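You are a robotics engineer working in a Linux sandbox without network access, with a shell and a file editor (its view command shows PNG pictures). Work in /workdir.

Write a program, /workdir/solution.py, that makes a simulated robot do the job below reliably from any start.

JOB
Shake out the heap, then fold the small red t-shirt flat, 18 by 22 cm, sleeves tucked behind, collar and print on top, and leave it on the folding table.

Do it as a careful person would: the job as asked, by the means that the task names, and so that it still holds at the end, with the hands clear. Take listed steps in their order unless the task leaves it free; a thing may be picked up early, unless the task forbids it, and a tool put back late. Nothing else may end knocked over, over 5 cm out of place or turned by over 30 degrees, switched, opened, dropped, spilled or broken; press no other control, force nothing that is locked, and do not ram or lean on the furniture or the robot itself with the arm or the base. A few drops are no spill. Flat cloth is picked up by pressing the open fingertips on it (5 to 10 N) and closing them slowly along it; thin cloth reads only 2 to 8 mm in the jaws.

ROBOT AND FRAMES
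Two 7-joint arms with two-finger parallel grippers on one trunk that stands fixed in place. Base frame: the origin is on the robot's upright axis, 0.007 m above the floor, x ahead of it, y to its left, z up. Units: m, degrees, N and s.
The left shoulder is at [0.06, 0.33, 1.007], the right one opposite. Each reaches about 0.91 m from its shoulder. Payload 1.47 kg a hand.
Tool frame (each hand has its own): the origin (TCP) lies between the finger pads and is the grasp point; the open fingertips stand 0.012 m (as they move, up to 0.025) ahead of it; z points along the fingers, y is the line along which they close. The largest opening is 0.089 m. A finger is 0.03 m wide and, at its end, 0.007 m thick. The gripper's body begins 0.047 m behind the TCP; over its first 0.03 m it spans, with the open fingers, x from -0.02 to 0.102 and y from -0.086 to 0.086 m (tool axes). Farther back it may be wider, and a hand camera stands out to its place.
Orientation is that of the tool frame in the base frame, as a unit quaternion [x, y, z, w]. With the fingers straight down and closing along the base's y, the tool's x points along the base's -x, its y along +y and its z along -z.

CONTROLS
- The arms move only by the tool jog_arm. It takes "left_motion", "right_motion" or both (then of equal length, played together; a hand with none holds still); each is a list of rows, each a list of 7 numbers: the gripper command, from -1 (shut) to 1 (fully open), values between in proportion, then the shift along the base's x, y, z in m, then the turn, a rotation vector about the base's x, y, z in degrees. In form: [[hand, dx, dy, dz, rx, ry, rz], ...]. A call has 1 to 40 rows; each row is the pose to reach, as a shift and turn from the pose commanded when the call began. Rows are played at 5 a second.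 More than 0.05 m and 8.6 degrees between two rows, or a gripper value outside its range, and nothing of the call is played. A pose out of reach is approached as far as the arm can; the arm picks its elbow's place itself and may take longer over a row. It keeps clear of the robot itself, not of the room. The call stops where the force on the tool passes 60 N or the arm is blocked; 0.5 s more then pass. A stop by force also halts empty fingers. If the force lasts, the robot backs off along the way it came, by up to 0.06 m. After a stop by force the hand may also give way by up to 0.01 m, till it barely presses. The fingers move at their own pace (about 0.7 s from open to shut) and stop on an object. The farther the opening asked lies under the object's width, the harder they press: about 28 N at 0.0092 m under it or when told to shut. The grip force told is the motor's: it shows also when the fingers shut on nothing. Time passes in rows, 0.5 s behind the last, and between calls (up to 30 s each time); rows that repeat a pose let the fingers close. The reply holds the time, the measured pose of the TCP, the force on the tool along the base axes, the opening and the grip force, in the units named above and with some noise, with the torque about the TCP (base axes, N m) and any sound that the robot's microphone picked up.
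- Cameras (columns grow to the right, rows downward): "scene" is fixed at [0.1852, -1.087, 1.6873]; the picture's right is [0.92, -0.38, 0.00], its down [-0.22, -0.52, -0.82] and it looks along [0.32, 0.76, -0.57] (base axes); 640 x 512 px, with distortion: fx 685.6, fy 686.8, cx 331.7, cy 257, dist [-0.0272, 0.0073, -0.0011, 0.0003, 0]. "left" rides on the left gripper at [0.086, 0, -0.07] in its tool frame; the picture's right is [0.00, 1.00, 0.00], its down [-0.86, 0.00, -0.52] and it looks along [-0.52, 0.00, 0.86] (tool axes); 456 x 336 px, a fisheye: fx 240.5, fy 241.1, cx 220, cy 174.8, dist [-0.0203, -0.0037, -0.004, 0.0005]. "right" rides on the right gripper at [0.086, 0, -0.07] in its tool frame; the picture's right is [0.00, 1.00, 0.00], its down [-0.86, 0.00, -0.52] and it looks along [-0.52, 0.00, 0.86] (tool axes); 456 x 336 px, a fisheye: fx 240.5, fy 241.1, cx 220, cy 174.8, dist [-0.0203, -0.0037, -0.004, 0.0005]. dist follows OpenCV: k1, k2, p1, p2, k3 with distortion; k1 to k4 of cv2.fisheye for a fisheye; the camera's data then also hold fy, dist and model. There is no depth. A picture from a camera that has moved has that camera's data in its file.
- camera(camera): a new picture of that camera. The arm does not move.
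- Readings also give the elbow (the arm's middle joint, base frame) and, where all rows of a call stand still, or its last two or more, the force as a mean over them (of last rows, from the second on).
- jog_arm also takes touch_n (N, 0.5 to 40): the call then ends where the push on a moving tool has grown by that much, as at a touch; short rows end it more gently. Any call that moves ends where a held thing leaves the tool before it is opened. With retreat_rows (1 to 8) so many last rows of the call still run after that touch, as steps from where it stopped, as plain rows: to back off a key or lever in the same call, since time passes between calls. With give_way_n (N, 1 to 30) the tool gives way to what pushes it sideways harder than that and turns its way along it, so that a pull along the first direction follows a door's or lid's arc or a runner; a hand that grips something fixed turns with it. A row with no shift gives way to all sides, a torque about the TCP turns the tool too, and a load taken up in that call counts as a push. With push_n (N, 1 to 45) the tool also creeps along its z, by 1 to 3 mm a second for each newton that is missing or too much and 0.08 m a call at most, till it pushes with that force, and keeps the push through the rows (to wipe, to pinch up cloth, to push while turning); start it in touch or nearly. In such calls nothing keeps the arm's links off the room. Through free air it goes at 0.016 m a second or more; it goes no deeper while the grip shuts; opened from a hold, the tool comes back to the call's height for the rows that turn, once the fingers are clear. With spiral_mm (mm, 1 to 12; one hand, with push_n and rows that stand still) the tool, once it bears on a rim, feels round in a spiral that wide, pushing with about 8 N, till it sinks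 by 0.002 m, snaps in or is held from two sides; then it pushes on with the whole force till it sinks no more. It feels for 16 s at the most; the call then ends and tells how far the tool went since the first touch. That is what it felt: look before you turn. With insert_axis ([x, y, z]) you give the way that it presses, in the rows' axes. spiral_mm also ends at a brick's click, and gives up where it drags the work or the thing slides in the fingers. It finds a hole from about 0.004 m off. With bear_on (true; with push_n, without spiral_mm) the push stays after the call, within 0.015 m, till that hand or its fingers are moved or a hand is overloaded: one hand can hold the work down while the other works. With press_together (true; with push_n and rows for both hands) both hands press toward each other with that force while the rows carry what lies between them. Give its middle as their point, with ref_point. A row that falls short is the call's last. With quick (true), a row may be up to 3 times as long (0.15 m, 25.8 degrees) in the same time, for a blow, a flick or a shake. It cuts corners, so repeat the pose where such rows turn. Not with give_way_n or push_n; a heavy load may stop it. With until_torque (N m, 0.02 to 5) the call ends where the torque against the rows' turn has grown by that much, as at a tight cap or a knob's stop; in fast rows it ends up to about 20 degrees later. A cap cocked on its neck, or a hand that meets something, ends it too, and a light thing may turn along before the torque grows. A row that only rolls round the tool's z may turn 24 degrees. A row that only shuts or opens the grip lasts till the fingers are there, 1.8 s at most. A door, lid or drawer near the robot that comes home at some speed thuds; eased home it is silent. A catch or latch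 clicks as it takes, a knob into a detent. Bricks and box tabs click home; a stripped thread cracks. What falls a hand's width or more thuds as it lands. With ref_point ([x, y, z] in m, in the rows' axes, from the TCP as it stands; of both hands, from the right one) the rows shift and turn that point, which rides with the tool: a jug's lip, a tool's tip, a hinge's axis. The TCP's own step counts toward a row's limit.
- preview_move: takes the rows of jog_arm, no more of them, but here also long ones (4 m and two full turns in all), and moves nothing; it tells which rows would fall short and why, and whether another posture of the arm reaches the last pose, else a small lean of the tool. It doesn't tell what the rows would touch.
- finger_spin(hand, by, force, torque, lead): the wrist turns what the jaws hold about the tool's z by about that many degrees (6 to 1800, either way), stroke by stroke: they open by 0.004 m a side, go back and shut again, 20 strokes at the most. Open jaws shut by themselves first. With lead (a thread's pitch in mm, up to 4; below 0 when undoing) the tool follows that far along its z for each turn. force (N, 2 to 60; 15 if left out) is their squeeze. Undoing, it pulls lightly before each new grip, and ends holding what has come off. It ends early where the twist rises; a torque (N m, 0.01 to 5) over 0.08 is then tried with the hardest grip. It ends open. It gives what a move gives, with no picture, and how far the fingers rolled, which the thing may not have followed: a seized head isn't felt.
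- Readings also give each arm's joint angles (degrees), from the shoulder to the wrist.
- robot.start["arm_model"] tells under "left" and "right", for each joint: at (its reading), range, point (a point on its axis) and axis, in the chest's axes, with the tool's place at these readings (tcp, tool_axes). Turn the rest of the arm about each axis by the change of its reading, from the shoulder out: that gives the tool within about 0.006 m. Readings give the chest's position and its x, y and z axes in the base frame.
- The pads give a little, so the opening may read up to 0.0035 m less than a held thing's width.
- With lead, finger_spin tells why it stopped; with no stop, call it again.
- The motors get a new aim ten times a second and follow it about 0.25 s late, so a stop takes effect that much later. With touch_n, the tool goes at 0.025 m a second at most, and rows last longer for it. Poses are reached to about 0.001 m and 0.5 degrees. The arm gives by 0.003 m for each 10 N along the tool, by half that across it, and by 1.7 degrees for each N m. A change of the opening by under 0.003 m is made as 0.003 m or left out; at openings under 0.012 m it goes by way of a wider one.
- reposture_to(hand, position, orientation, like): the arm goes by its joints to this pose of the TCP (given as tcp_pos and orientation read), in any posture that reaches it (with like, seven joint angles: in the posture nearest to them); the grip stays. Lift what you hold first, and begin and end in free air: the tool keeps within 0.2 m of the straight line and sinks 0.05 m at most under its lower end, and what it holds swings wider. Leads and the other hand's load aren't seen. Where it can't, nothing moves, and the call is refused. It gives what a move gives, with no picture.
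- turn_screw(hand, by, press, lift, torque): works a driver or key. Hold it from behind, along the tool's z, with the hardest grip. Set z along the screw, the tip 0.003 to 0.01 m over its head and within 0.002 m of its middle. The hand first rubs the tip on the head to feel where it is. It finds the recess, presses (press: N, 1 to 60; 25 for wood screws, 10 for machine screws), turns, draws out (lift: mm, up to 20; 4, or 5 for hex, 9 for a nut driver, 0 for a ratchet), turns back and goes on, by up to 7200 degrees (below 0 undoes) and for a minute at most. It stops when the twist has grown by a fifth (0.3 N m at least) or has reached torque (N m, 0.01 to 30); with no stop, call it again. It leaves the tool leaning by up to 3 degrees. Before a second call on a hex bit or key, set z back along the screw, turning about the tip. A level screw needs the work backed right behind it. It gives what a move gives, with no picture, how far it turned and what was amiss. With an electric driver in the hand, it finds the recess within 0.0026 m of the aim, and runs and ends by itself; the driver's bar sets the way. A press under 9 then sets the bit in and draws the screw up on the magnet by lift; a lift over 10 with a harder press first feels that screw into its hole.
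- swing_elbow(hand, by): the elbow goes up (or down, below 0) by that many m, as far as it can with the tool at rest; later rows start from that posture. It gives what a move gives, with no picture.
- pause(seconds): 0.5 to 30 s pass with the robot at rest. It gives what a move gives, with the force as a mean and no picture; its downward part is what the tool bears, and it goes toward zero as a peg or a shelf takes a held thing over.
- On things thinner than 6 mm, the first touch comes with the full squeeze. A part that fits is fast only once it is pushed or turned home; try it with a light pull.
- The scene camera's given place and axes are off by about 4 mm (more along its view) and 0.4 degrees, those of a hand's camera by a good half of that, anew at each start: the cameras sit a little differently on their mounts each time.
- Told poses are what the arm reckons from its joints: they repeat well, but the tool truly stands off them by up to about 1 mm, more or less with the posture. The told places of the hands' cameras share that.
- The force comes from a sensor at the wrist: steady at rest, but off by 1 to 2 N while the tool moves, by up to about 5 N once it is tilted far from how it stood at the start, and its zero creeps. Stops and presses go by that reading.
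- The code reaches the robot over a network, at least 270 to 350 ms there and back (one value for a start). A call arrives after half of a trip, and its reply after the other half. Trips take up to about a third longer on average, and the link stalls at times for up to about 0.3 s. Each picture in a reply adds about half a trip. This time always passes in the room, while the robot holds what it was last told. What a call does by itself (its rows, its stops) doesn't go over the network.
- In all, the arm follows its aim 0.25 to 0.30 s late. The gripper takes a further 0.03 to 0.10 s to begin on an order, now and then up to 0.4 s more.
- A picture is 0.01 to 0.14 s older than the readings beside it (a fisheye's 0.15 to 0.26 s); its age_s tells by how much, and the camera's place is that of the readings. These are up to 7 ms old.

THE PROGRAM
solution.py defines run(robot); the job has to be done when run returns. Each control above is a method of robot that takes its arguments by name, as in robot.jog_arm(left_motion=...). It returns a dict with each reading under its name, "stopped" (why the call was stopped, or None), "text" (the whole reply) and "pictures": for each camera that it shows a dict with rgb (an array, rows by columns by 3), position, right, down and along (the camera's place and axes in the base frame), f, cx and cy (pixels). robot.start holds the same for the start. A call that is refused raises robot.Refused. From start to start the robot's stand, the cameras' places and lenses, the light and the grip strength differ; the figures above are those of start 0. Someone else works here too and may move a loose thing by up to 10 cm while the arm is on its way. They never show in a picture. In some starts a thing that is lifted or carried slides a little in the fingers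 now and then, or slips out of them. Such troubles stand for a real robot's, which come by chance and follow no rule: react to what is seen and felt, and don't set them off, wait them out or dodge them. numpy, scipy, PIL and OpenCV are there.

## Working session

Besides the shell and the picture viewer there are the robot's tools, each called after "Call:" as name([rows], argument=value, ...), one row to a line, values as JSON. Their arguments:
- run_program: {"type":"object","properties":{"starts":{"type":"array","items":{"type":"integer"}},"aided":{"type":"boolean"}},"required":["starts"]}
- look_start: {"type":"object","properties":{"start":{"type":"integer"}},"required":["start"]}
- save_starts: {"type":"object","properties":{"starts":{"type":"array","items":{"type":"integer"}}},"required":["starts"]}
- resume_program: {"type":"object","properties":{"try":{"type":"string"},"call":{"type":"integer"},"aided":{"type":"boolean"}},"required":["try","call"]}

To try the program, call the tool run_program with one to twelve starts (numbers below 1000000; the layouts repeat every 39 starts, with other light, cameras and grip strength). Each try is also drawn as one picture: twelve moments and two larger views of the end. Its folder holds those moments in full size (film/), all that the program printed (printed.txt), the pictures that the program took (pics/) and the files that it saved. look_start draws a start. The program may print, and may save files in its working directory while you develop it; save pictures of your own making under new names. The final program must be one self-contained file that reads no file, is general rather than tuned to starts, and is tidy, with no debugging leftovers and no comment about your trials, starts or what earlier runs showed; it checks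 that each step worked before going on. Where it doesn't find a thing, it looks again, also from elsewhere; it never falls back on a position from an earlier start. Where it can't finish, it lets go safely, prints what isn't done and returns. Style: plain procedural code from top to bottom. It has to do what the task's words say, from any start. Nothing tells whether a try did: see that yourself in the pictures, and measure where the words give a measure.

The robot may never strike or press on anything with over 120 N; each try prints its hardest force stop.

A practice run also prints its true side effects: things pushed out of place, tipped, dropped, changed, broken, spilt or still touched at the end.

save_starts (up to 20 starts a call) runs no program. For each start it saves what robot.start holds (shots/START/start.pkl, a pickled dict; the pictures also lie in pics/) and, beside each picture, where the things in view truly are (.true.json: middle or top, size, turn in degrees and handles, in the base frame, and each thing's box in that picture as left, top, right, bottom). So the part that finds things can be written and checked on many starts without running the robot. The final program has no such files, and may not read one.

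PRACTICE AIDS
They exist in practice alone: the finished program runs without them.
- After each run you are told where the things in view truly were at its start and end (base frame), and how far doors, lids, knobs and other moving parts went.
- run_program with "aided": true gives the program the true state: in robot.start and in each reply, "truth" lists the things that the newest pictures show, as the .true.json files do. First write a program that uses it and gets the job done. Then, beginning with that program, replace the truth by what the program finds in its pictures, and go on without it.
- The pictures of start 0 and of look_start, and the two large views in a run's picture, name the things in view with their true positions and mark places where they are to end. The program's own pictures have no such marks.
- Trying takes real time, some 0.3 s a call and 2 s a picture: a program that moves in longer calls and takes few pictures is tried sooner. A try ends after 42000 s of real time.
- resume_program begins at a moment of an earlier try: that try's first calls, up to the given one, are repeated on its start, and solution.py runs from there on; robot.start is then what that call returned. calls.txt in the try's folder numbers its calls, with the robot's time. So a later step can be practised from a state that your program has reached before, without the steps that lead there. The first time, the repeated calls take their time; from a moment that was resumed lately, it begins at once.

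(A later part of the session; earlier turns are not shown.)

```bash
cd /workdir/dev; cat parts/40_shaking.py
```

```text
# ---------------------------------------------------------------- shaking out

HEM_CORNERS = np.multiply(HALF_CUT["hem"], [[1, 1], [1, -1]])
OUTWARD_STROKES = {hand: np.array([-0.025, 0.035 * SIDE[hand]]) for hand in HANDS}


def shake_rows(hands, begin, stroke):
    middle = np.mean([begin[hand]["point"] for hand in hands], axis=0)
    steps = [{hand: (middle + 0.96 * (begin[hand]["point"] - middle) - drop * UP, None, None) for hand in hands}
             for drop in (stroke, 0, stroke, 0, 0)]
    return plan(together(*steps), begin, **FASTEST)


def shake(hands):
    """Jerk the hanging shirt up and down."""
    rows = first(shake_rows(hands, posture(), stroke) for stroke in (0.13, 0.08, 0.04, 0.0))
    perform(rows, "shake the shirt", quick=True)
    check_hold(hands)


def trail_rows(hand, begin):
    """Rows that hang the shirt from one hand, and rows that then draw it along the table toward the far arm."""
    held, side = begin[hand]["point"], SIDE[rig["far"]]
    lift = at(held[:2] - 0.03 * heading(outward(hand, held)), max(held[2], 0.15))
    for half, z, toward, x in itertools.product((0.23, 0.15), (0.54, 0.45), (side, -side), (-0.07, -0.1)):
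        ys = np.array([0.03 - half, 0.11 - half, half]) * toward - 0.05
        poses = [(point, relaxed(hand, point), None) for point in np.column_stack([[x] * 3, ys, [z, z - 0.09, 0.045]])]
        up = plan({hand: [(lift, None, None, 2), poses[0]]}, begin, **BRISK)
        out = up and plan({hand: poses[1:]}, up[-1], **BRISK)
        if out and shake_rows([hand], up[-1], 0.08):
            return up, out
    return None, None


def leave_drawn_out(hand, rows):
    """Let go at the end of a draw. The shirt's trailing end, which hung lowest, is the one to take next."""
    way = unit((rows[-1][hand]["point"] - rows[0][hand]["point"])[:2])
    rig.update(tried=[], draws=rig["draws"] + 1, promising=-way, thrown=None)
    let_go([hand], {hand: 0.04 * way})


def shake_by_one_hand(hand):
    up, out = trail_rows(hand, posture())
    perform(up, "lift the shirt", quick=True)
    shake([hand])
    perform(out, "draw the shirt out", quick=True)
    leave_drawn_out(hand, out)


def span_of(state):
    """The line from the right hand to the left: its middle, the way it faces and its length."""
    left, right = state["left"]["point"][:2], state["right"]["point"][:2]
    return (left + right) / 2, wrap(bearing(left - right) - 90), np.linalg.norm(left - right)


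def yaw_of(tool):
    """The side that the camera would be on if the fingers were swung straight down."""
    return np.degrees(np.arctan2(tool[1, 0] + tool[0, 1], tool[0, 0] - tool[1, 1]))


def both_hands(begin, middle, facing, gap, z):
    """Waypoints at the ends of a level line; the hands turn along with it as far as is easy."""
    step = {}
    for hand in HANDS:
        point = at(middle + SIDE[hand] * gap / 2 * heading(facing + 90), z)
        yaw = yaw_of(begin[hand]["tool"]) + facing - span_of(begin)[1]
        yaw = outward(hand, point) + np.clip(wrap(yaw - outward(hand, point)), -75, 75)
        step[hand] = point, relaxed(hand, point, yaw), None
    return step


def stretch_rows(begin, gap):
    middle, facing, _ = span_of(begin)
    return plan(together(both_hands(begin, middle, facing, gap, begin["left"]["point"][2])), begin, step=0.01)


def hoist_rows(begin):
    """Rows that lift two pinches and turn the shirt to hang along the table's front, with room to stretch it."""
    middle, facing, gap = span_of(begin)
    goals = (-0.11, -0.06), (-0.14, -0.02), (-0.13, -0.1), (-0.2, -0.06), (-0.08, -0.14)
    for lead, goal in itertools.product((0.0, 0.2), goals):
        steps = [both_hands(begin, middle + max(share, lead) * (goal - middle), (1 - share) * facing, gap,
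                            0.13 + 0.3 * share ** 0.6) for share in np.linspace(0, 1, 3 + int(abs(facing) / 25))]
        rows = plan(together(*steps), begin, **BRISK)
        if rows and stretch_rows(rows[-1], 0.52):
            return rows
    return None


def stretch():
    """Draw the hands apart until the cloth between them is just taut."""
    perform(first(stretch_rows(posture(), gap) for gap in (0.52, 0.48, 0.42)), "stretch the shirt", touch_n=3)
    check_hold(HANDS)


def fling_rows(begin, end, travel, depth, backswing):
    """Rows to the start of a swing, and the swing that throws the shirt out and lays it down."""
    gap = span_of(begin)[2] - 0.008
    ahead = np.minimum([0.24] * 6 + [0.23, 0.17, 0.11, 0.06, 0], travel)
    ahead[:3] -= backswing * np.array([1, 1, 0.55])
    heights = 0.04 + np.array([0.39, 0.41, 0.38, 0.32, 0.43, 0.36, 0.22, 0.11, 0.05, 0.01, 0]) * min(1, depth / 0.38)
    steps = [both_hands(begin, end + [x, 0], 0, gap, z) for x, z in zip(ahead, heights)]
    ready = plan(together(both_hands(begin, end + [travel - 0.4 * backswing, 0], 0, gap, heights[0])), begin, **BRISK)
    swing = ready and plan(together(*steps), ready[-1], **FASTEST)
    return (ready, swing) if swing and len(swing) == len(steps) else None


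def awkwardness(places):
    """How far these places lie beyond where the hands can pinch: over the table's end or by the towel warmer."""
    beyond = np.maximum(-0.31 - places[:, 1], places[:, 1] - np.interp(places[:, 0], [-0.1, 0], [0.2, 0.12]))
    return 100 * (beyond.clip(0) ** 2).sum()


def lay_sites(gap, depth, xs, wanted):
    """Where the hands may end a throw and how far they travel back in it, best first.

    The `wanted` points of the hanging shirt should land where they are easy to pinch."""
    half, sites = np.array([0, gap / 2]), []
    for x, y, travel in itertools.product(xs, np.arange(-0.2, 0.08, 0.01), np.arange(0, 0.25, 0.02)):
        end = np.array([x, y])
        if all(np.linalg.norm(at(end + [travel, 0] + SIDE[hand] * half, min(depth + 0.09, 0.47)) - shoulder(hand)) < 0.89
               for hand in HANDS):
            cost = awkwardness(end + np.vstack([wanted, half, -half])) - travel - 0.7 * x - 0.1 * SIDE[rig["far"]] * y
            sites.append((cost, end, travel))
    return [site[1:] for site in sorted(sites, key=lambda site: site[0])]


def hung(grips, points):
    """Points of the cut when the shirt hangs from two grips: how far below them and to the left of their middle."""
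    along = unit(grips[0] - grips[1])
    below = across(along) * np.sign(([0.22, 0.0] - grips[0]) @ across(along) + 1e-9)
    return (points - (grips[0] + grips[1]) / 2) @ np.column_stack([below, along])


def slide_rows(x):
    """Rows that shift both hands toward the wall, just over the table, with the shirt's edge between them."""
    begin = posture()
    middle, facing, gap = span_of(begin)
    steps = [both_hands(begin, middle + (shift, 0), facing, gap, 0.042) for shift in (x / 2, x)]
    return plan(together(*steps), begin, margin=0.004)


def make_sure_it_landed():
    """If none of the thrown shirt is seen beyond the hands, draw it further onto the table, lest it slide off."""
    x, landed = span_of(posture())[0][0], np.zeros_like(ON_TABLE)
    for camera in ("scene", *HANDS):
        landed |= shirt_cells(photograph(camera)) & ON_TABLE & (MAP[..., 0] > x + 0.06)
        if area_of(landed) > 0.012:
            return
    log("short landing", area_of(landed))
    inward = np.arange(-0.06 - x, 0.02, -0.02)
    if len(inward):
        perform(first(slide_rows(shift) for shift in inward), "get the shirt onto the table")


def thrown_lie(grips):
    """How the shirt would lie if it were spread out ahead of the hands, which hold these points of the cut."""
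    face_up = ([0.22, 0.0] - grips[0]) @ across(grips[0] - grips[1]) > 0
    left, right = grips * [1, -1 if face_up else 1]
    middle, facing, _ = span_of(posture())
    angle = facing + 90 - bearing(left - right)
    return {"hem": middle - spun((left + right) / 2, angle), "angle": angle, "size": 1.0, "face_up": face_up}


def shake_by_both_hands(grips, may_keep):
    """Lift, stretch and shake the pinched shirt and throw it out flat; `grips` are the held points of the cut, if known.

    A shirt thrown by unknown or opposite corners lands doubled; then the far hand may keep its hold for the next throw."""
    perform(hoist_rows(posture()), "lift the shirt", quick=True)
    check_hold(HANDS)
    stretch()
    shake(HANDS)
    stretch()
    gap = span_of(posture())[2]
    known = grips is not None and abs(np.linalg.norm(grips[0] - grips[1]) - gap) < 0.08
    by_hem = known and grips[:, 0].min() < 0.12
    by_edge = hung(grips, CUT)[:, 0].min() > -0.07 if known else gap < 0.39
    by_sleeves = not by_hem and not by_edge and (known or not may_keep)
    to_front = by_edge or by_sleeves and far_reach(0.12, 0.155) < 0.87
    last = by_hem and by_edge and not thrown_lie(grips)["face_up"]
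    if known:
        depth, wanted = max(hung(grips, CUT)[:, 0].max(), 0.27), hung(grips, CUT if last else HEM_CORNERS)
    else:
        depth, wanted = np.interp(gap, [0.38, 0.46], [0.38, 0.29]), [(0.25, 0.2), (0.25, -0.2)]
    sites = lay_sites(gap, depth, (-0.125, -0.14) if to_front else (-0.115,), wanted)
    throws = (fling_rows(posture(), *site, depth, backswing)
              for some in (sites[:12], sites[12:]) for backswing in (0.22, 0.14, 0.05) for site in some)
    ready, swing = first(throws) or (None, None)
    perform(ready, "carry the shirt", quick=True)
    perform(swing, "lay the shirt out", quick=True)
    log("laid", gap, known, last, span_of(swing[3])[0] - span_of(swing[-1])[0], span_of(swing[-1])[:2])
    rows = to_front and slide_rows(-0.03)
    if rows:
        perform(rows, "draw the shirt smooth")
    make_sure_it_landed()
    rig.update(draws=0, smoothed=[], promising=np.array([-0.3, SIDE[rig["far"]]] if last else [1.0, 0.0]),
               thrown=thrown_lie(grips) if known and by_edge else None)
    let_go([rig["near"]] if may_keep and (not known or by_hem and gap > 0.46) else HANDS, OUTWARD_STROKES)


def put_down(shaking):
    """After a setback: open the hands. A shirt that is being shaken is drawn out along the table first."""
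    keeper = first(hand for hand in (rig["near"], rig["far"]) if shaking and holds(hand) and tcp_of(hand)[2] > 0.08)
    others = [hand for hand in HANDS if hand != keeper and rig["grip"][hand] < 0.9]
    if others:
        play(leaving_rows(others))
    if keeper:
        rows = first(route({OTHER[keeper]: pose}) for pose in parking_poses(OTHER[keeper]))
        if rows:
            play(rows, quick=True)
        up, out = trail_rows(keeper, posture())
        if up:
            play(up + out, quick=True)
            return leave_drawn_out(keeper, out)
        low = at(np.clip(tcp_of(keeper)[:2], (-0.08, -0.2), (0.1, 0.05)), 0.06)
        rows = plan({keeper: [(low, relaxed(keeper, low), None)]}, margin=0.0)
        if rows:
            play(rows, quick=True)
        play(leaving_rows([keeper]))


def crowding(left, right):
    """0 where both hands can pinch at these points with ease, up to 1 where they hardly can, more where not."""
    shares = np.linspace(0, 1, 12)[:, None]
    arms = [point + shares * (shoulder(hand)[:2] - point) for hand, point in zip(HANDS, (left, right))]
    reach = max(np.linalg.norm(arm[0] - arm[-1]) for arm in arms)
    apart = np.linalg.norm(arms[0][:, None] - arms[1], axis=2)
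    passing = min(apart[-1].min(), apart[:, -1].min())
    warmer = np.linalg.norm(np.maximum([0.05, 0.21] - np.vstack(arms), 0), axis=1).min()
    crossed = abs(wrap(bearing(left - right) - 90 + rig["yaw"]))
    return max(0, (reach - 0.82) / 0.05, (0.15 - apart.min()) / 0.16, (0.21 - passing) / 0.09, (0.12 - warmer) / 0.05,
               (crossed - 70) / 50)


def far_reach(x, aside):
    """How far it is from the far shoulder to a place of a thrown shirt, `aside` of its middle toward the far arm."""
    return np.linalg.norm([x, SIDE[rig["far"]] * aside - 0.07] - shoulder(rig["far"])[:2])


def throws_needed(grips):
    """About how many throws have to follow one by these grips, until the shirt lies flat on its face.

    It lands so when each hand holds the hem's corner of its own side, and sideways when thrown by the side that belongs
    to the near hand. Other throws are of use if they put a corner of the hem where the far hand can take it."""
    side = SIDE[rig["far"]]
    (far_at_hem, near_at_hem), (far_y, near_y) = (grips[:, 0] < 0.12)[::int(side)], side * grips[::int(side), 1]
    crossing = np.interp(far_reach(-0.125, -0.16), [0.78, 0.82, 0.86, 0.92], [0, 0.8, 1.3, 3])
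    gets_ahead = far_reach(0.12, 0.155) < 0.85
    if far_at_hem and near_at_hem:
        off = np.linalg.norm(HEM_CORNERS[:, None] - grips, axis=2).min(0).max()
        return min(4 * off, 0.6) + (0 if far_y > near_y else 1.1 + crossing)
    if not far_at_hem and not near_at_hem:
        if abs(far_y - near_y) < 0.36:
            return 4.2
        return (1.1 if gets_ahead else 2.7) if far_y > near_y else (2.6 if gets_ahead else 3.7)
    if far_y * near_y < 0.015:
        return 2.9 if far_at_hem else 4.0 + 0.4 * crossing
    overhang = -6 * hung(grips, CUT)[:, 0].min()
    if far_at_hem:
        return overhang + (1.4 if far_y > 0 else 0.75 + 1.3 * max(crossing - 1, 0))
    return overhang + (0.8 + crossing if far_y > 0 else 2.5 + 1.6 * crossing)


def corner_spots(view, lie):
    """Places to pinch at the corners of the lying shirt, with the point of the cut there and a measure of doubt.

    What the far hand still holds is among them, and is surer than any new pinch."""
    spots, mirror = [], [1, -1 if lie["face_up"] else 1]
    for corner, inward, bend in corners_of(view["shirt"]):
        grip = on_cut(lie, corner)
        near = np.linalg.norm(lie["rim"] - corner, axis=1) < 0.05
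        doubt = 0.4 * (1 - lie["match"][near].mean()) + 4 * min(SPREAD[0].query(grip)[0], 0.1) if lie["sure"] else 0
        depth = np.interp(bend, [45, 65], [0.018, 0.009]) if lie["sure"] or not rig["draws"] else 0.018
        point = np.maximum(corner + depth * inward, SAFELY_ON)
        if view["shirt"][cell_of(point)]:
            spots.append({"point": point, "closing": bearing(inward), "opening": 0.04, "held": False,
                          "grip": on_cut(lie, point) * mirror, "doubt": doubt + max(0, 1 - bend / 70)})
    if holds(rig["far"]):
        point = tcp_of(rig["far"])[:2]
        grip = on_cut(lie, point) * mirror
        for corner in HEM_CORNERS:
            grip = 0.96 * corner if np.linalg.norm(grip - corner) < 0.11 else grip
        spots = [spot for spot in spots if np.linalg.norm(spot["point"] - point) > 0.17]
        spots.append({"point": point, "held": True, "grip": grip, "doubt": -0.8})
    return spots


def making_way(begin, spot):
    """Rows that carry the near hand's pinch round to where it lets the far hand take and lift its spot."""
    near, far = rig["near"], rig["far"]
    held = begin[near]["point"][:2]
    start = bearing(held - spot["point"])
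    radius = np.clip(0.85 * np.linalg.norm(held - spot["point"]), 0.22, 0.3)
    for angle in sorted(SIDE[near] * np.array([-20, 10, 40, 70, 95]), key=lambda angle: abs(angle - start)):
        arc = [at(spot["point"] + radius * heading(angle), 0.11) for angle in np.linspace(start, angle, 4)[1:]]
        if arc[-1][1] > RIGHT - 0.08 and crowding(**{near: arc[-1][:2], far: spot["point"]}) < 0.6:
            rows = plan({near: [(at(held - 0.01 * heading(outward(near, held)), 0.07), None, None)]
                         + [(point, relaxed(near, point), None) for point in arc]}, begin, step=0.06, swing=20)
            if rows and (hoist_rows(rows[-1]) if spot["held"] else approach({far: spot}, hoist_rows, rows[-1], tries=4)):
                return rows
    return None


def pinch_pair(view, pair):
    """Pinch two corners, at once or one after the other; False, with nothing moved, if neither can be done."""
    near, far, closing = rig["near"], rig["far"], bearing(pair["left"]["point"] - pair["right"]["point"])
    pair = {hand: {**pair[hand], "closing": closing} for hand in HANDS}
    free = {hand: spot for hand, spot in pair.items() if not spot["held"]}
    way = crowding(pair["left"]["point"], pair["right"]["point"]) < 1 and approach(free, hoist_rows)
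    if way:
        pinch(view, free, way)
        return True
    way = approach({near: pair[near]}, lambda state: making_way(state, pair[far]), tries=2)
    if way:
        pinch(view, {near: pair[near]}, way)
        perform(making_way(posture(), pair[far]), "make way for the other hand", quick=True)
        if far in free:
            pinch(view, {far: pair[far]}, approach({far: pair[far]}, hoist_rows))
    return bool(way)


def passing_rows(begin, goal):
    """Rows that carry the near hand's pinch round the towel warmer and set it down."""
    near, held = rig["near"], begin[rig["near"]]["point"][:2]
    lift = at(held - 0.02 * heading(outward(near, held)), 0.08)
    ways = ([np.array([x, 0.08, 0.12]), at(goal - [0, 0.05], 0.09), at(goal, 0.04)] for x in (-0.02, -0.07))
    return first(plan({near: [(lift, None, None, 2)] + [(point, relaxed(near, point), None) for point in way]}, begin,
                      step=0.06, swing=20) for way in ways)


def pass_corner(view, pair):
    """Like pinch_pair, for a hem at the back: the near hand first lays the far hand's corner down beside the shirt."""
    near, far = rig["near"], rig["far"]
    goal = np.array([-0.1, max(MAP[view["shirt"]][:, 1].max() + 0.05, 0.22)])
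    way = approach({near: pair[far]}, lambda state: passing_rows(state, goal), tries=4)
    log("pass", goal, bool(way) or rig["why"])
    if not way:
        return False
    pinch(view, {near: pair[far]}, way)
    perform(passing_rows(posture(), goal), "pass a corner over", quick=True)
    let_go([near], {near: np.array([-0.01, 0.04])})
    view = look(0)
    spots = corner_spots(view, {**recognise(view), "sure": False})
    passed = min(spots, key=lambda spot: np.linalg.norm(spot["point"] - goal), default=None)
    others = [spot for spot in spots if 0.2 < np.linalg.norm(spot["point"] - passed["point"]) < 0.36]
    rearmost = max(others, key=lambda spot: spot["point"][0] - 0.1 * spot["doubt"], default=None)
    if not rearmost or not pinch_pair(view, {far: passed, near: rearmost}):
        raise Hindered("lost track of the hem")
    return True


def pair_cost(left, right, sure):
    """The lower, the sooner a throw by these two spots leads to the shirt lying flat; infinite if it is of no use.

    Of a shirt whose cut can't be made out, the ends of a long draw are worth a throw, and so is a corner that has
    fallen forward from between two such ends."""
    apart = np.linalg.norm(left["point"] - right["point"])
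    cost = left["doubt"] + right["doubt"] + 0.4 * min(1, crowding(left["point"], right["point"]))
    if sure and apart > 0.17:
        grips = np.array([left["grip"], right["grip"]])
        repeats = sum(np.abs(grips - earlier).max() < 0.08 for earlier in rig["tried"][-4:])
        return cost + throws_needed(grips) + 0.3 * repeats ** 2
    if rig["draws"] and apart > max(0.43 - 0.06 * rig["draws"], 0.25):
        return cost - 4 * apart
    held, free = (left, right) if left["held"] else (right, left)
    forward = free["point"][0] - held["point"][0]
    if held["held"] and forward > 0.1 + 0.25 * free["doubt"] and free["doubt"] < 0.25 and 0.18 < apart < 0.45:
        return cost + 5 - 2 * forward
    return np.inf


def draw_cost(spot, middle, sure):
    """The like for drawing the shirt out by one spot, which then ends up in the far hand."""
    if sure and spot["grip"][0] < 0.06:
        return spot["doubt"] + 4.1 - 0.4 * np.sign(SIDE[rig["far"]] * spot["grip"][1]) - 0.15 * len(rig["tried"])
    return spot["doubt"] + 5.6 - 4 * (spot["point"] - middle) @ rig["promising"]


def shake_out(view, lie):
    """One round of shaking, by the most promising corners that the hands can take.

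    A shapeless shirt is hung from one corner and drawn out long; after that it is thrown by two corners."""
    near, far, spots = rig["near"], rig["far"], corner_spots(view, lie)
    middle = MAP[view["shirt"]].mean(0)
    options = [(draw_cost(spot, middle, lie["sure"]), [spot]) for spot in spots if not spot["held"]]
    pairs = itertools.product(*[[spot for spot in spots if (hand == far if spot["held"] else pinch_tools(hand, spot))]
                                for hand in HANDS])
    options += [(pair_cost(left, right, lie["sure"]), [left, right]) for left, right in pairs]
    hem = [spot for corner in HEM_CORNERS for spot in spots
           if np.linalg.norm(spot["grip"] - corner) < 0.03 and spot["point"][0] > 0.03]
    if lie["sure"] and len(hem) == 2 and far == "left":  # only on the left does the table go on beside the shirt
        options.append((pair_cost(*hem, True) + 0.9, hem))
    options.sort(key=lambda option: option[0] + rig["luck"].random() * (0.1 + 0.5 * rig["setbacks"]))
    for cost, chosen in options:
        if cost == np.inf or holds(far) and (cost > options[0][0] + 0.8 or not any(spot["held"] for spot in chosen)):
            break
        if len(chosen) == 2:
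            pair = dict(zip(HANDS, chosen))
            grips = np.array([spot["grip"] for spot in chosen]) if lie["sure"] else None
            log("pair", cost, chosen[0]["point"], chosen[1]["point"], grips, "held" * bool(holds(far)))
            if pinch_pair(view, pair) or chosen is hem and pass_corner(view, pair):
                rig["tried"] += [grips] * lie["sure"]
                return shake_by_both_hands(grips, not any(spot["held"] for spot in chosen))
        else:
            way = approach({near: chosen[0]}, lambda state: trail_rows(near, state)[1], tries=4)
            log("single", cost, chosen[0]["point"], bool(way))
            if way:
                pinch(view, {near: chosen[0]}, way)
                return shake_by_one_hand(near)
    if not holds(far):
        raise Hindered("found no corner of the shirt within reach")
    return let_go([far], OUTWARD_STROKES)
```

```bash
cd /workdir/dev; cat parts/25_shirt.py parts/60_main.py
```

```text
# ---------------------------------------------------------------- recognising the shirt

# The shirt's cut as it lies face down: x from the hem to the collar, y to the wearer's left.
LENGTH = 0.42
WIDTH, HEIGHT = 0.18, 0.22
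HALF_CUT = {"hem": (0.0, 0.155), "armpit": (0.247, 0.152), "cuff": (0.233, 0.196), "sleeve": (0.315, 0.246),
            "shoulder": (0.378, 0.15), "collar": (LENGTH, 0.048), "neck": (0.404, 0.026)}
CUT = np.vstack([np.array(list(HALF_CUT.values())) * [1, -1], list(HALF_CUT.values())[::-1]])
STRIP = np.array([(0, -1), (0.4, -1), (LENGTH, -0.53), (LENGTH, 0.53), (0.4, 1), (0, 1)]) * [1, WIDTH / 2]
PRINT_MIDDLE, PRINT_SIZE = np.array([0.287, 0.0]), np.array([0.115, 0.135])


def normals_of(rim):
    return -across(unit(np.roll(rim, -2, 0) - np.roll(rim, 2, 0)).T).T


def pattern_of(*polygons):
    rims = [evenly(polygon, 0.004) for polygon in polygons]
    return cKDTree(np.vstack(rims)), np.vstack([normals_of(rim) for rim in rims])


SPREAD, PARTLY_FOLDED = pattern_of(CUT), pattern_of(CUT, STRIP)


def spun(points, degrees):
    return np.asarray(points) @ np.array([heading(degrees), heading(degrees + 90)])


def placed(lie, points):
    """Where points of the cut are on the table when the shirt lies so."""
    return lie["hem"] + lie["size"] * spun(points, lie["angle"])


def on_cut(lie, points):
    return spun(points - lie["hem"], -lie["angle"]) / lie["size"]


def cells_within(polygon):
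    corners = np.round((polygon - MAP[0, 0]) / CELL).astype(np.int32)[:, ::-1]
    return cv2.fillPoly(np.zeros(MAP.shape[:2], np.uint8), [corners], 1) > 0


def print_cells(view):
    """Cells of the shirt that show the white lettering or the yellow car."""
    green, inner = view["tone"][..., 1], morph(view["shirt"], cv2.MORPH_ERODE, 0.006) & view["seen"]
    return inner & (green > 0.45 * np.median(green[view["shirt"]]))


def likely_lies(rim, weight, pattern, angles):
    """Placements of the cut that many stretches of a rim vote for."""
    normals, lies = normals_of(rim), []
    for angle in angles:
        mine, its = np.nonzero(normals @ spun(pattern[1], angle).T > 0.95)
        cells = np.round((rim[mine] - spun(pattern[0].data[its] - [0.24, 0], angle)) / 0.005).astype(int)
        low = cells.min(0)
        votes = np.zeros(cells.max(0) - low + 1, np.float32)
        np.add.at(votes, tuple((cells - low).T), weight[mine])
        votes = cv2.GaussianBlur(votes, (0, 0), 1.3)
        middle = (np.unravel_index(votes.argmax(), votes.shape) + low) * 0.005
        lies.append((votes.max(), {"hem": middle - 0.24 * heading(angle), "angle": angle, "size": 1.0}))
    return [lie for _, lie in sorted(lies, key=lambda option: -option[0])[:36]]


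def agreement(lie, rim, pattern, slack):
    """For each rim point: how well it lies on the cut's rim, how far outside that it is, and the normal there."""
    points = on_cut(lie, rim)
    nearest = pattern[0].query(points)[1]
    offset, normals = points - pattern[0].data[nearest], pattern[1][nearest]
    aligned = np.clip(((normals_of(points) * normals).sum(1) - 0.75) / 0.2, 0, 1)
    return aligned * np.exp(-(offset ** 2).sum(1) / (2 * slack ** 2)), (offset * normals).sum(1), normals


def refined(lie, rim, weight, pattern):
    """The lie shifted, turned and sized to fit the rim closely."""
    for slack in (0.012, 0.01, 0.008, 0.006, 0.006):
        match, outside, normals = agreement(lie, rim, pattern, slack)
        points = on_cut(lie, rim)
        slopes = np.column_stack([normals, (across(points.T).T * normals).sum(1), (points * normals).sum(1)])
        weighted = slopes.T * match * weight
        step = np.linalg.solve(weighted @ slopes + np.diag([0.3, 0.3, 0.02, 0.6]),
                               weighted @ outside + [0, 0, 0, 0.6 * (1 - lie["size"])])
        lie = {"hem": placed(lie, step[:2]), "angle": lie["angle"] + np.degrees(step[2]),
               "size": float(np.clip(lie["size"] + step[3], 0.93, 1.07))}
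    return lie


def face_up_under_collar(view, lie):
    """Whether a shirt with its hem at the back lies face up. Its collar's end may have fallen back over it.

    That end then shows the lettering right at the fold if the rest lies face down, and else it covers the print."""
    points, green = on_cut(lie, MAP), view["tone"][..., 1]
    end = np.mean([points[view["shirt"] & (abs(points[..., 1] - y) < 0.01), 0].max(initial=0) for y in (-0.07, 0.07)])
    pale = view["seen"] & (abs(points[..., 1]) < 0.045) & (green > 0.55 * np.median(green[view["shirt"]]))
    at_fold, further_in = np.histogram(end - points[pale, 0], [0.006, 0.075, 0.16])[0]
    return further_in > 40 or at_fold < 20 and end < 0.32


def recognise(view, expected=None):
    """How the shirt's flat part lies: place, turn and size, which face is up, and how sure that is.

    `expected` is how it should lie after the last throw, if that is known."""
    rim = outline(view["shirt"])
    weight = np.interp(rim[:, 0], [FRONT + 0.03, FRONT + 0.07], [0.25, 1.0])
    printed, best = print_cells(view), None
    for lie in likely_lies(rim, weight, SPREAD, range(0, 360, 5)) + [expected] * bool(expected):
        lie = refined(lie, rim, weight, SPREAD)
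        match = agreement(lie, rim, SPREAD, 0.007)[0]
        run = ndimage.uniform_filter1d(match, 25, mode="wrap")
        stray = view["shirt"] & ~morph(cells_within(placed(lie, CUT)), cv2.MORPH_DILATE, 0.012)
        zone = cells_within(placed(lie, PRINT_MIDDLE + 0.58 * PRINT_SIZE * [(1, 1), (-1, 1), (-1, -1), (1, -1)]))
        shown, astray = (printed & zone).sum() * CELL ** 2, (printed & ~zone).sum() * CELL ** 2
        score = 0.004 * (match * run) @ weight - 12 * stray.sum() * CELL ** 2 + 40 * shown - 20 * astray
        if expected:
            off = np.linalg.norm(placed(lie, CUT) - placed(expected, CUT), axis=1).mean()
            score += np.interp(off, [0.05, 0.1, 0.25], [0.25, 0.1, -0.1])
        if best is None or score > best["score"]:
            best = {**lie, "score": score, "face_up": shown > 0.0002, "rim": rim, "match": match}
    if abs(wrap(best["angle"])) > 150:
        best["face_up"] = face_up_under_collar(view, best)
    return {**best, "sure": bool(best["score"] > 0.33 and area_of(view["shirt"]) > 0.062)}


def tracked(view, earlier):
    """How the partly folded shirt lies, given roughly how it should; None if it has lost its shape."""
    rim = outline(view["shirt"])
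    weight = np.ones(len(rim))
    guesses = [earlier] + likely_lies(rim, weight, PARTLY_FOLDED, earlier["angle"] + np.arange(-30, 31, 5))
    lies = [refined(lie, rim, weight, PARTLY_FOLDED) for lie in guesses]
    scores = [agreement(lie, rim, PARTLY_FOLDED, 0.014)[0].mean()
              - min(np.linalg.norm(lie["hem"] - earlier["hem"]), 0.06) for lie in lies]
    log("tracked", max(scores), lies[np.argmax(scores)])
    return lies[np.argmax(scores)] if max(scores) > 0.35 else None


# ---------------------------------------------------------------- the job

ROBOT_TIME, REAL_TIME = 3600, 30000


def time_used():
    """The share of the time allowed for the job that has passed, by the robot's clock or by the real one."""
    return max((rig["now"]["t"] - rig["start"]["t"]) / ROBOT_TIME, (time.time() - rig["began"]) / REAL_TIME)


def fresh_attempt(side):
    """The state in which the work on a heap begins; its first corner is sought at the back and toward `side`."""
    rig.update(tried=[], draws=0, thrown=None, promising=np.array([0.7, side]))
    return {"throws": 0, "lie": None, "flaps": 0, "drags": 0, "halved": False, "patted": False}


def next_step(attempt):
    """Look at the shirt and do what is due; True once it is folded as asked. Raises Spoilt if it has to be redone."""
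    lie = attempt["lie"]
    view = look(placed(lie, [0.1 if attempt["halved"] else 0.21, 0])[1] if lie else -0.07)
    lenience = min(1.4 * time_used(), 1)

    # Shake it out until it lies flat on its face.
    if not lie:
        lie = recognise(view, rig["thrown"])
        log("lie", lie["score"], lie["sure"], "up" if lie["face_up"] else "down", wrap(lie["angle"]), lie["hem"], lie["size"], "area", area_of(view["shirt"]))
        if smooth_out(view, lie):
            return False
        if holds(rig["far"]) or not (attempt["throws"] and ready_to_fold(view, lie, lenience)):
            shake_out(view, lie)
            attempt["throws"] += 1
            return False

    # Pat the finished fold flat and check it.
    if attempt["halved"] and not attempt["patted"]:
        attempt["patted"] = True
        for along in (0.07, 0.02, -0.03, -0.075):
            pat(MAP[view["shirt"]].mean(0) + along * heading(lie["angle"]), lie["angle"] + 90)
        return False
    if attempt["halved"]:
        flaw = flaw_of(view, lie, lenience)
        if flaw:
            raise Spoilt(flaw)
        return True

    # Fold the sleeves and sides onto the back.
    lie = attempt["lie"] = tracked(view, lie)
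    if not lie:
        raise Spoilt("the shirt lost its shape")
    flaps = flap_spots(view, lie)
    if flaps and attempt["flaps"] < 7:
        fold_flap(view, lie, flaps[0])
        attempt["flaps"] += 1
        return False

    # Fold the collar's end over onto the hem's, after turning the strip to where both hands can do so.
    lie = attempt["lie"] = strip_lie(view, lie)
    length, width = box_round(outline(view["shirt"]), lie["angle"])[2]
    log("strip", width, length, lie)
    if abs(width - WIDTH) > 0.035 + 0.012 * lenience or length < 0.37 or attempt["drags"] > 3:
        raise Spoilt("the sides are not folded in evenly")
    rises = (0.01, 0.19, 0.233)
    attempt["halved"] = fold_in_half(view, lie, rises if attempt["drags"] else rises[:1])
    if not attempt["halved"]:
        attempt["lie"] = swivel(view, lie, rises)
        attempt["drags"] += 1
    return False


def shake_out_and_fold():
    """Work step by step, starting over from the shaking when a fold is spoilt."""
    attempt = fresh_attempt(0)
    while attempt["lie"] or time_used() < 1:
        try:
            if next_step(attempt):
                return
            rig["setbacks"] = 0
        except Hindered as trouble:
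            log("HINDERED", *str(trouble).split(), rig["why"])
            put_down(not attempt["lie"])
            rig["setbacks"] += 1
            start_over = attempt["lie"] and (isinstance(trouble, Spoilt) or rig["setbacks"] > 4)
            if rig["setbacks"] > 10 or start_over and time_used() > 0.85:
                raise
            if start_over:
                attempt, rig["setbacks"] = fresh_attempt(SIDE[rig["far"]]), 0
    raise Hindered("it would not come to lie flat")


def run(robot):
    rig.update(robot=robot, start=robot.start, now=robot.start, grip=dict.fromkeys(HANDS, WIDE), setbacks=0,
               began=time.time(), luck=np.random.default_rng(0))
    try:
        find_table()
        shake_out_and_fold()
        print("The shirt is shaken out and folded, and lies on the table with its collar and print on top.")
    except (Hindered, robot.Refused) as trouble:
        for hand in HANDS:
            if rig["grip"][hand] == SHUT:
                play(leaving_rows([hand]))
        print(f"Not done: the shirt is not folded as asked ({trouble}).")
```

```bash
cd /workdir/dev; cat parts/30_handling.py
```

```text
# ---------------------------------------------------------------- looking and pinching

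SAFELY_ON = np.array([FRONT, RIGHT]) + 0.016


class Hindered(Exception):
    """A step could not be carried out; the shirt has to be looked at again."""


class Spoilt(Hindered):
    """The fold came out wrong; the shirt has to be shaken out again."""


def perform(rows, what, **options):
    if not rows:
        raise Hindered("found no safe way to " + what)
    if play(rows, **options)["stopped"] and "touch_n" not in options:
        raise Hindered("was stopped trying to " + what)


def parking_poses(hand):
    toward = outward(hand, np.array([0.0, -0.1]))
    for aside, radius in itertools.product((30, 15, 0, -15), (0.32, 0.4)):
        point = at(shoulder(hand)[:2] + radius * heading(toward + SIDE[hand] * aside), 0.24)
        yield point, fingers_down(outward(hand, point)), WIDE


def lookout_poses(hand, nearest, y):
    """Poses from which the hand's camera sees the table from x = `nearest` on, past its own fingers."""
    for aside, x, z in itertools.product((0, 0.05, 0.1), np.arange(0.0, -0.3, -0.04), (0.66, 0.62, 0.56)):
        tool = fingers_down(0, 39 - np.degrees(np.arctan2(x - nearest, z)))
        point = np.array([x, y + SIDE[hand] * aside, z]) - tool @ HAND_CAMERA
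        if wrist_span(hand, point, tool) < WRIST_REACH - 0.005:
            yield point, tool, WIDE


def picture_by(camera):
    return rig["robot"].camera(camera=camera)["pictures"][camera]


def photograph(camera):
    return top_view(camera, picture_by(camera))


def view_from(nearest, y):
    """Raise the near hand over the table and take its picture. The far arm parks, unless it holds the shirt."""
    near, far = rig["near"], rig["far"]
    poses = {} if holds(far) else {far: list(parking_poses(far))}
    poses[near] = list(lookout_poses(near, nearest, y))
    rows = first(route(dict(zip(poses, some))) for some in itertools.product(*[each[:6] for each in poses.values()]))
    if rows:
        perform(rows + rows[-1:], "look at the table", quick=True)
    for hand, options in () if rows else poses.items():
        single = first(route({hand: pose}, detours=10) for pose in options)
        if single:
            perform(single + single[-1:], "look at the table", quick=True)
        elif not any(unwind(hand, point, tool) for point, tool, _ in options) and hand == near:
            raise Hindered("found no safe way to look at the table")
    view = photograph(near)
    for hand in poses:
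        if abs(rig["now"][hand + "_joint angles"][2]) > (12 if rig["setbacks"] or hand == far else 28):
            any(unwind(hand, point, tool) for point, tool, _ in parking_poses(hand))
    return view


def look(y):
    """The table from above with the shirt marked; a second picture fills in what the first one misses."""
    view = view_from(FRONT - 0.03, np.clip(y + (0, 0, 0.15, -0.1)[rig["setbacks"] % 4], -0.17, 0.1))
    shirt = shirt_cells(view)
    cut = morph(shirt, cv2.MORPH_DILATE, 0.004) & ~view["seen"] & ~UNDER_WARMER
    if holds(rig["far"]):
        cut &= np.linalg.norm(MAP - tcp_of(rig["far"])[:2], axis=-1) > 0.2
    if cut.sum() > 30:
        x, y = MAP[cut].mean(0)
        other = view_from(FRONT + (0.1 if x > 0.1 else -0.1), np.clip(y, -0.15, 0.12))
        view["tone"] = np.where(view["seen"][..., None], view["tone"], other["tone"])
        view["seen"] |= other["seen"]
        shirt = shirt_cells(view)
    if area_of(shirt) < 0.008:
        raise Hindered("could not find the shirt on the table")
    return {**view, "shirt": shirt}


def turn_camera_out(hand):
    """Roll the wrist to the middle of its range, which brings the camera to the far side of the hand."""
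    joints = posture()[hand]["joints"]
    halfway = turn(-0.45 * np.radians(joints[6]) * arm_pose(hand, joints)[3][6]) @ tool_of(hand)
    ways = ([((point + tcp_of(hand)) / 2 + 0.04 * UP, halfway, None), (point + 0.08 * UP, tool, None)]
            for point, tool, _ in parking_poses(hand))
    perform(first(plan({hand: way}, margin=0.03, **BRISK) for way in ways), "turn the hand", quick=True)


def feel_table(pictures):
    """Touch a bare place of the table with the near hand; gives the top's height in the base frame."""
    hand, cloth = rig["near"], np.any([cloth_cells(top_view(*picture)) for picture in pictures.items()], axis=0)
    places = sorted(itertools.product((0.0, 0.1), (-0.26, -0.15, 0.0)),
                    key=lambda place: (np.linalg.norm(MAP[cloth] - place, axis=1) < 0.15).sum())
    rows = first(route({hand: (at(place, 0.06), fingers_down(outward(hand, np.array(place))), grip_for(0.03))})
                 for place in places)
    perform(rows, "reach the table", quick=True)
    rows = plan({hand: [(at(tcp_of(hand), -0.005), None, None)]}, step=0.004, margin=-1)
    if not rows or not play(rows, touch_n=4)["stopped"]:
        raise Hindered("did not feel the table where it was seen")
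    height = rig["origin"][2] + tcp_of(hand)[2] - pinch_height(tool_of(hand)) + 0.0003 * force_of(hand)[2]
    log("felt", height - ORG[2], force_of(hand))
    let_go([hand])
    return height


def find_table():
    """Fix the table's frame: roughly from the first pictures, then its height by touch and its edges from above."""
    robot, pictures = rig["robot"], rig["start"]["pictures"]
    for _ in range(3):
        found = locate_table(list(pictures.values()), np.arange(0.76, 0.95, 0.01), TABLE_EDGES)
        if found:
            break
        back_and_up = [[WIDE, -0.02, 0, 0.04, 0, 0, 0]] * 2
        note(robot.jog_arm(left_motion=back_and_up, right_motion=back_and_up))
        pictures = {camera: picture_by(camera) for camera in pictures}
    else:
        raise Hindered("could not find the shirt and the table")
    set_frame(*found)
    rig["near"], rig["far"] = sorted(HANDS, key=lambda hand: np.linalg.norm(shoulder(hand)[:2] - [0, -0.05]))
    for hand in (rig["far"], rig["near"]):
        turn_camera_out(hand)
    height = feel_table(pictures)
    set_frame(rig["yaw"], at(rig["origin"], height))
    above = view_from(FRONT - 0.06, -0.07)["picture"]
    found = locate_table([above], np.array([height]), TABLE_EDGES[:2])
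    if found and np.linalg.norm(found[1] - rig["origin"]) < 0.04:
        set_frame(*found)


def pinch_height(tool):
    """Height of the TCP at which the shut fingertips touch the table."""
    return -0.0245 * tool[2, 2] + 0.015 * abs(tool[2, 0])


def pinch_tools(hand, spot):
    """(cost, tool axes) of the ways to set both fingertips on the table at a spot, best first."""
    options, point = [], at(spot["point"], 0.04)
    best_tilt = spot.get("tilt", 0) + 15 * (rig["setbacks"] % 3)
    for aside, tilt in itertools.product(range(0, 360, 15), (0, 15, 30, 42, 52, 60, -20, -35)):
        yaw, askew = spot["closing"] + 90 + aside, abs(wrap(2 * aside)) / 2
        twist = abs(wrap(yaw - outward(hand, spot["point"])))
        tool = fingers_down(yaw, tilt)
        if twist > 130 or not 0.17 < wrist_span(hand, point, tool) < WRIST_REACH - 0.01:
            continue
        balls = gripper_balls(point, tool, SHUT)
        forearm = balls[0] + np.outer([0.08, 0.16], [*-heading(outward(hand, balls[0])), 0.3, 0.1])
        if room_gap(np.vstack([balls, forearm])) > 0.02:
            options.append((0.22 * askew + 0.7 * abs(abs(tilt) - best_tilt) + 0.003 * twist ** 2, tool))
    return sorted(options, key=lambda option: option[0])


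def descent(spots, tools, begin, margin):
    """Rows down to just over the spots. The tips of tilted fingers land ahead of the TCP, which stays back for that."""
    ways = {}
    for hand, tool in tools.items():
        ahead = max(0.0, 0.0225 * np.linalg.norm(tool[:2, 2]) + 0.015 * tool[2, 2])
        point, grip = spots[hand]["point"] - ahead * unit(tool[:2, 2]), grip_for(spots[hand]["opening"])
        ways[hand] = [(at(point, z), tool, grip, 2) for z in (0.085, pinch_height(tool) + 0.016)]
    return plan(ways, begin, margin=margin, **BRISK)


def pinch_postures(hand, spot):
    """(cost, the arm's state, its spheres) of the ways in which an arm can stand at a spot."""
    options, point = [], at(spot["point"], 0.035)
    for cost, tool in pinch_tools(hand, spot):
        joints = plain_posture(hand, point, tool)
        if joints is not None and room_gap(arm_balls(hand, joints)) > 0.01:
            options.append((cost, {"point": point, "tool": tool, "joints": joints, "grip": SHUT},
                            arm_balls(hand, joints)))
    return options


def approach(spots, goes_on, begin=None, tries=25):
    """Rows that bring each hand's camera over its spot, and the tool axes to pinch with.

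    `goes_on` plans, from the arms' state at the pinch, what is to follow; that has to be possible too."""
    begin, failed = {**(begin or posture()), "spare": 1}, np.empty((0, len(spots), 3, 3))
    choices = itertools.product(*[pinch_postures(hand, spot) for hand, spot in spots.items()])
    for choice in sorted(choices, key=lambda choice: sum(option[0] for option in choice)):
        _, arms, balls = zip(*choice)
        tools = {hand: arm["tool"] for hand, arm in zip(spots, arms)}
        untried = np.any(np.linalg.norm(failed - list(tools.values()), axis=(2, 3)) > 0.6, axis=1).all()
        if not untried or len(balls) == 2 and arms_gap(*balls) < 0.018:
            continue
        rows = goes_on({**begin, **dict(zip(spots, arms))}) and first(
            route({hand: (at(spots[hand]["point"] - (tool @ over)[:2], 0.125), tool, WIDE) for hand, tool in tools.items()},
                  begin, detours) for over, detours in ((0.8 * HAND_CAMERA, 0), ([0, 0, 0.04], 2)))
        down = rows and descent(spots, tools, rows[-1], 0.012)
        if down and goes_on(down[-1]):
            return rows, tools
        blamed = [tool * (np.nan if rig["at fault"] == [OTHER[hand]] and len(tools) == 2 else 1) for hand, tool in tools.items()]
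        failed = np.append(failed, [blamed], axis=0)
        if len(failed) >= tries:
            break
    return None


def holds(hand):
    return rig["grip"][hand] == SHUT and rig["now"][hand + "_gripper_width"] > 0.0008


def check_hold(hands):
    if not all(holds(hand) for hand in hands):
        raise Hindered("lost hold of the cloth")


def come_down(view, spots, way):
    """Check the spots from close above and lower the fingertips to them."""
    if not way:
        raise Hindered("found no safe way to reach the shirt")
    rows, tools = way
    perform(rows + 2 * rows[-1:], "reach the shirt", quick=True)
    tolerance = (0.3 if area_of(view["shirt"]) < 0.06 else 0.15) + 0.08 * rig["setbacks"]
    for hand, spot in spots.items():
        close = photograph(hand)
        shift, wrong = tip_shift(close, spot["point"]) if holds(rig["near"]) else local_shift(view, close, spot["point"])
        if wrong > tolerance:
            raise Hindered("found the shirt moved")
        log("shift", shift, wrong)
        spot["point"] = np.maximum(spot["point"] + shift, SAFELY_ON)
    perform(descent(spots, tools, posture(), 0.002), "come down on the shirt", quick=True)


def pinch(view, spots, way):
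    """Press the open fingertips on the spots and close them slowly along the cloth."""
    come_down(view, spots, way)
    closing = {hand: [(None, None, None, 5), (tcp_of(hand) + 0.001 * UP, None, SHUT, 5), (None, None, SHUT)]
               for hand in spots}
    perform(plan(closing, margin=-1), "pinch the cloth", push_n=8, insert_axis=[0, 0, -1])
    check_hold(spots)


def leaving_ways(hand, stroke):
    """Ways to open the fingers a little, stroke the freed edge flat and draw them up, best first."""
    point, tool, opened = tcp_of(hand), tool_of(hand), max(rig["grip"][hand], grip_for(0.028))
    homeward, ways = -at(heading(outward(hand, point)), 0), []
    styles = [(1, 0), (1, 15), (1, 30), (0.6, 20), (0.6, -10)] * bool(np.any(stroke)) + [(0, 0)]
    for (share, swing), (back, rise) in itertools.product(styles, ((0, 0.11), (0.06, 0.09), (-0.04, 0.05))):
        swung = turn(np.radians(-swing) * at(across(unit(stroke)), 0)) @ tool
        over = point + share * at(stroke, 0.01) + 0.02 * (tool - swung)[:, 2]
        ways.append([(point + 0.001 * UP, None, opened, 2), (over, swung, None, 2),
                     (over + back * homeward + rise * UP, None, None)])
    return ways


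def leaving_rows(hands, strokes=None):
    """Rows that release the cloth; `strokes` tells for each hand which way its edge has to fall."""
    ways = {hand: leaving_ways(hand, strokes[hand] if strokes else np.zeros(2)) for hand in hands}
    picks, state = sorted(itertools.product(*[range(len(some)) for some in ways.values()]), key=sum), posture()
    rows = first(plan({hand: ways[hand][i] for hand, i in zip(hands, pick)}, margin=0.0) for pick in picks)
    if strokes: log("stroke", *[np.linalg.norm((rows[-3][hand]["point"] - tcp_of(hand))[:2]) for hand in hands if rows])
    return rows or [{"moving": hands, **{hand: {**state[hand], "point": tcp_of(hand) + rise * UP, "grip": grip_for(0.03)}
                                         for hand in hands}} for rise in (0, 0, 0.02, 0.04)]


def let_go(hands, strokes=None):
    perform(leaving_rows(hands, strokes), "let go")
```

```bash
cd /workdir/dev; python3 brief.py ../runs/030_start* | cut -c1-700; cat t107.py; cat e21.py
```

```text
117 536s |.21 |.21 1s |.41 1s |.4 ?? |.62 SlTr* |.72 -HrHl |.91 Fr |.69 Fr |.48 Fr |.46 . . SW |.46 S.010 |.27 |.27 rect 0.190 0.217 0.885 79.800 0.010 0.007 done None !<again (right room [-0.018, 0.121, 0.127])> |.27 1s |.41 ?? |.4 |.41 1s |.38 ?? |.66 SrTl* |.68 -HrHl |.9 CAP
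122 620s |.19 |.19 1s |.34 ?? |.66 |.68 HrCr |.82 |.83 HlHr |.92 Fl |.71 Fl |.47 Fl |.43 Fl |.42 . . SW |.42 S.010 |.25 |.26 rect 0.182 0.218 0.875 88.880 0.014 -0.001 done None !<again (right reach [-0.248, -0.314, 0.295])> |.26 1s |.39 ?? |.46 ??* |.81 HlHr |.89 Fl |.69 Fl |.52 Fl |.5 Fl |.44 . . SW |.46 CAP
125 547s |.2 |.2 1s |.21 1s |.38 ?? |.69 AlCr* |.69 --HrHl |.9 HlHrs |.89 Fr |.72 Fr |.5 Fr |.44 Fr |.42 . . . SW |.42 . S.010 |.24 |.25 rect 0.195 0.209 0.797 74.200 0.004 0.009 Not the fold is lopsided !<the fold is lopsided (right room [0.016, 0.167, 0.> |.25 1s STOPPED stopped in row 4 (right hand): the held thing left t !<was stopped trying to lift the shirt (right room [> |.26 1s |.24 1s |.42 ?? short landing 0.004 |.31 |.32 1s |.35 CAP
127 539s |.18 |.18 1s |.35 ?? |.41 ??* |.42 1s |.38 ?? |.53 TrHr* |.8 ?l?r |.74 HlHr |.77 HlHr STOPPED stopped in row 4 (left hand): the held thing left th !<was stopped trying to lift the shirt (left reach [> |.56 1s |.27 1s |.35 ?? |.52 |.53 Tr?r |.81 HlHr* |.9 Fl |.69 Fl |.53 Fl |.44 CAP
128 555s |.22 |.22 1s |.36 ?? |.82 TlHl* |.89 Fr |.72 Fr |.53 Fr |.44 . S.010 |.23 |.25 rect 0.177 0.211 0.848 64.160 0.017 0.003 done None !<again (arms [0.008, -0.322, 0.055])> |.25 1s |.25 1s |.43 TlTr short landing 0.011 |.4 1s |.33 ?? |.66 |.67 HlTls |.87 HlHr |.72 1s |.44 HrAr |.65 CAP
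132 545s |.17 |.17 1s |.46 -----TrTl |.63 |.63 -SrTl |.73 HrHl |.85 HrTrs |.92 Fr |.7 Fr |.48 Fr |.37 . . SW |.38 . S.010 |.21 |.22 rect 0.150 0.233 0.831 87.280 0.008 0.009 Not the fold is off size, 15 by 23 cm !<the fold is off size, 15 by 23 cm (arms [0.041, 0.> |.22 1s |.38 ?? |.49 ??* |.7 HlHr |.79 HlHr |.92 CAP
141 494s |.18 |.18 1s |.35 ?? |.63 |.65 HrCr |.87 HrTr* |.92 Fl |.75 Fl |.54 Fl |.51 . S.010 |.29 |.3 rect 0.195 0.234 0.900 98.440 0.016 0.011 done None !<again (left reach [0.015, 0.061, 0.05])> |.3 1s |.25 1s |.4 ??s |.41 ??* |.81 HrSr |.84 HlHrs |.9 CAP
146 466s |.23 |.23 1s |.33 1s |.39 ?? |.64 ClCr* |.66 1s |.4 ?? |.62 HlTl* |.73 ?l?r |.57 1s |.32 ?? |.43 ??* |.51 1s |.4 ?? |.45 |.45 1s |.41 CAP
148 494s |.19 |.19 1s |.39 ?? |.7 Cr?r* |.53 TlHl |.39 ??* |.38 1s |.36 ?? |.77 |.79 HrTr |.89 Fl |.66 Fl |.54 Fl |.43 . S.010 |.22 |.25 rect 0.181 0.244 0.788 86.720 0.017 0.002 Not the fold is off size, 18 by 24 cm !<the fold is off size, 18 by 24 cm (arms [-0.032, -> |.25 1s STOPPED stopped in row 4 (left hand): the held thing left th !<was stopped trying to lift the shirt (arms [-0.032> |.25 1s |.27 CAP
151 596s |.22 |.22 1s |.43 ?? |.86 |.86 HlHr |.94 Fr |.76 Fr |.52 Fr |.48 . . SW |.5 . S.010 |.26 |.26 rect 0.186 0.225 0.897 97.800 0.001 0.011 done None !<again (arms [0.09, 0.131, 0.088])> |.26 1s |.36 ?? |.44 ??* |.47 1s |.52 ?? |.66 HlTl* |.9 HlHrs |.85 Fr |.66 Fr |.49 Fr |.46 Fr |.45 . . SW |.45 CAP
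163 483s |.19 |.19 1s |.32 1s |.4 ?? |.43 ??* |.56 HlTl |.64 ?lTr |.48 ?lTl* |.38 1s |.44 TrTl |.48 1s |.38 ?? |.85 TlTr* |.83 1s |.53 HlTr |.55 ??* |.87 CAP
176 486s |.2 |.2 1s |.41 ?? |.56 SrCl* |.76 1s |.43 ?? |.49 ??* |.57 1s |.37 ?? |.58 SlTr* short landing 0.010 |.6 1s |.48 HlTr |.55 HlTl* |.72 ?l?r STOPPED stopped in row 4 (left hand): the held thing left th !<lost hold of the cloth (left room [0.025, 0.185, 0> |.32 ?? |.33 |.35 1s |.49 CAP
"""which lay directions allow a long travel?"""
from tops import *
def fling(begin,end,angle,facing,travel,depth,backswing):
    gap = span_of(begin)[2] - 0.008; way=heading(angle)
    ahead = np.minimum([0.24] * 6 + [0.23, 0.17, 0.11, 0.06, 0], travel)
    ahead[:3] -= backswing * np.array([1, 1, 0.55])
    heights = 0.04 + np.array([0.39, 0.41, 0.38, 0.32, 0.43, 0.36, 0.22, 0.11, 0.05, 0.01, 0]) * min(1, depth / 0.38)
    steps = [both_hands(begin, end + x*way, facing, gap, z) for x, z in zip(ahead, heights)]
    ready = plan(together(both_hands(begin, end + (travel - 0.4 * backswing)*way, facing, gap, heights[0])), begin, **BRISK)
    swing = ready and plan(together(*steps), ready[-1], **FASTEST)
    return (ready, swing) if swing and len(swing) == len(steps) else None
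def begin_of(r):
    restore(r['f1']); rig['now']=[a for a,k,b in jogs(r['d']) if b['t']<r['t'] and 'touch_n' in k for a in [b]][-1]; rig['grip']={h:-1 for h in HANDS}
    rig["near"], rig["far"] = sorted(HANDS, key=lambda hand: np.linalg.norm(shoulder(hand)[:2] - [0, -0.05])); rig.update(setbacks=0,luck=np.random.default_rng(0))
    return posture()
RR=[r for r in pickle.load(open('throws.pk','rb')) if r['true'] in('HlHr','HrHl') and r['gap']>0.29]
if __name__=='__main__':
  for n in map(int,sys.argv[1:]):
    b=begin_of([r for r in RR if r['n']==n][0]); s=SIDE[rig['far']]; print(n,shoulder('left').round(2),shoulder('right').round(2))
    for back in(0,1):
        for f in ((0,15,30,45,60,75,90) if not back else (70,80,90,100,110,120)):
            facing=s*f; angle=wrap(facing+180*back); res=[]
            for x in(-0.17,-0.13):
              o=[]
              for y in np.arange(-0.32,0.2,0.02):
                end=np.array([x+0.15*abs(np.sin(np.radians(f))),y]); P=end+spun(CUT,angle)
                if awkwardness(P)>0.35: continue
                t=next((t for t in(0.24,0.2,0.16,0.12,0.08) if fling(b,end,angle,facing,t,0.42,0.22)),0)
                o.append(f"{100*y:.0f}:{100*t:.0f}"+('' if t else rig['why'][0][0]+(rig['why'][1][:2] if len(rig['why'])==3 else '')))
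              res.append(' '.join(o))
            print('  ',f'{angle:4.0f}',' | '.join(res))
CAP1,CAP2,WALL=1500,1700,9500
def variant(): pass
_flaw=flaw_of
def flaw_of(view,lie,slack):
    photograph('scene'); f=_flaw(view,lie,0); print('done' if not f else 'Not',f)
    try: close_look(MAP[view['shirt']].mean(0))
    except Hindered as e: log('exp',*str(e).split(),rig['why'])
    return f or ('again' if time.time()-rig['w']<6500 else None)
```

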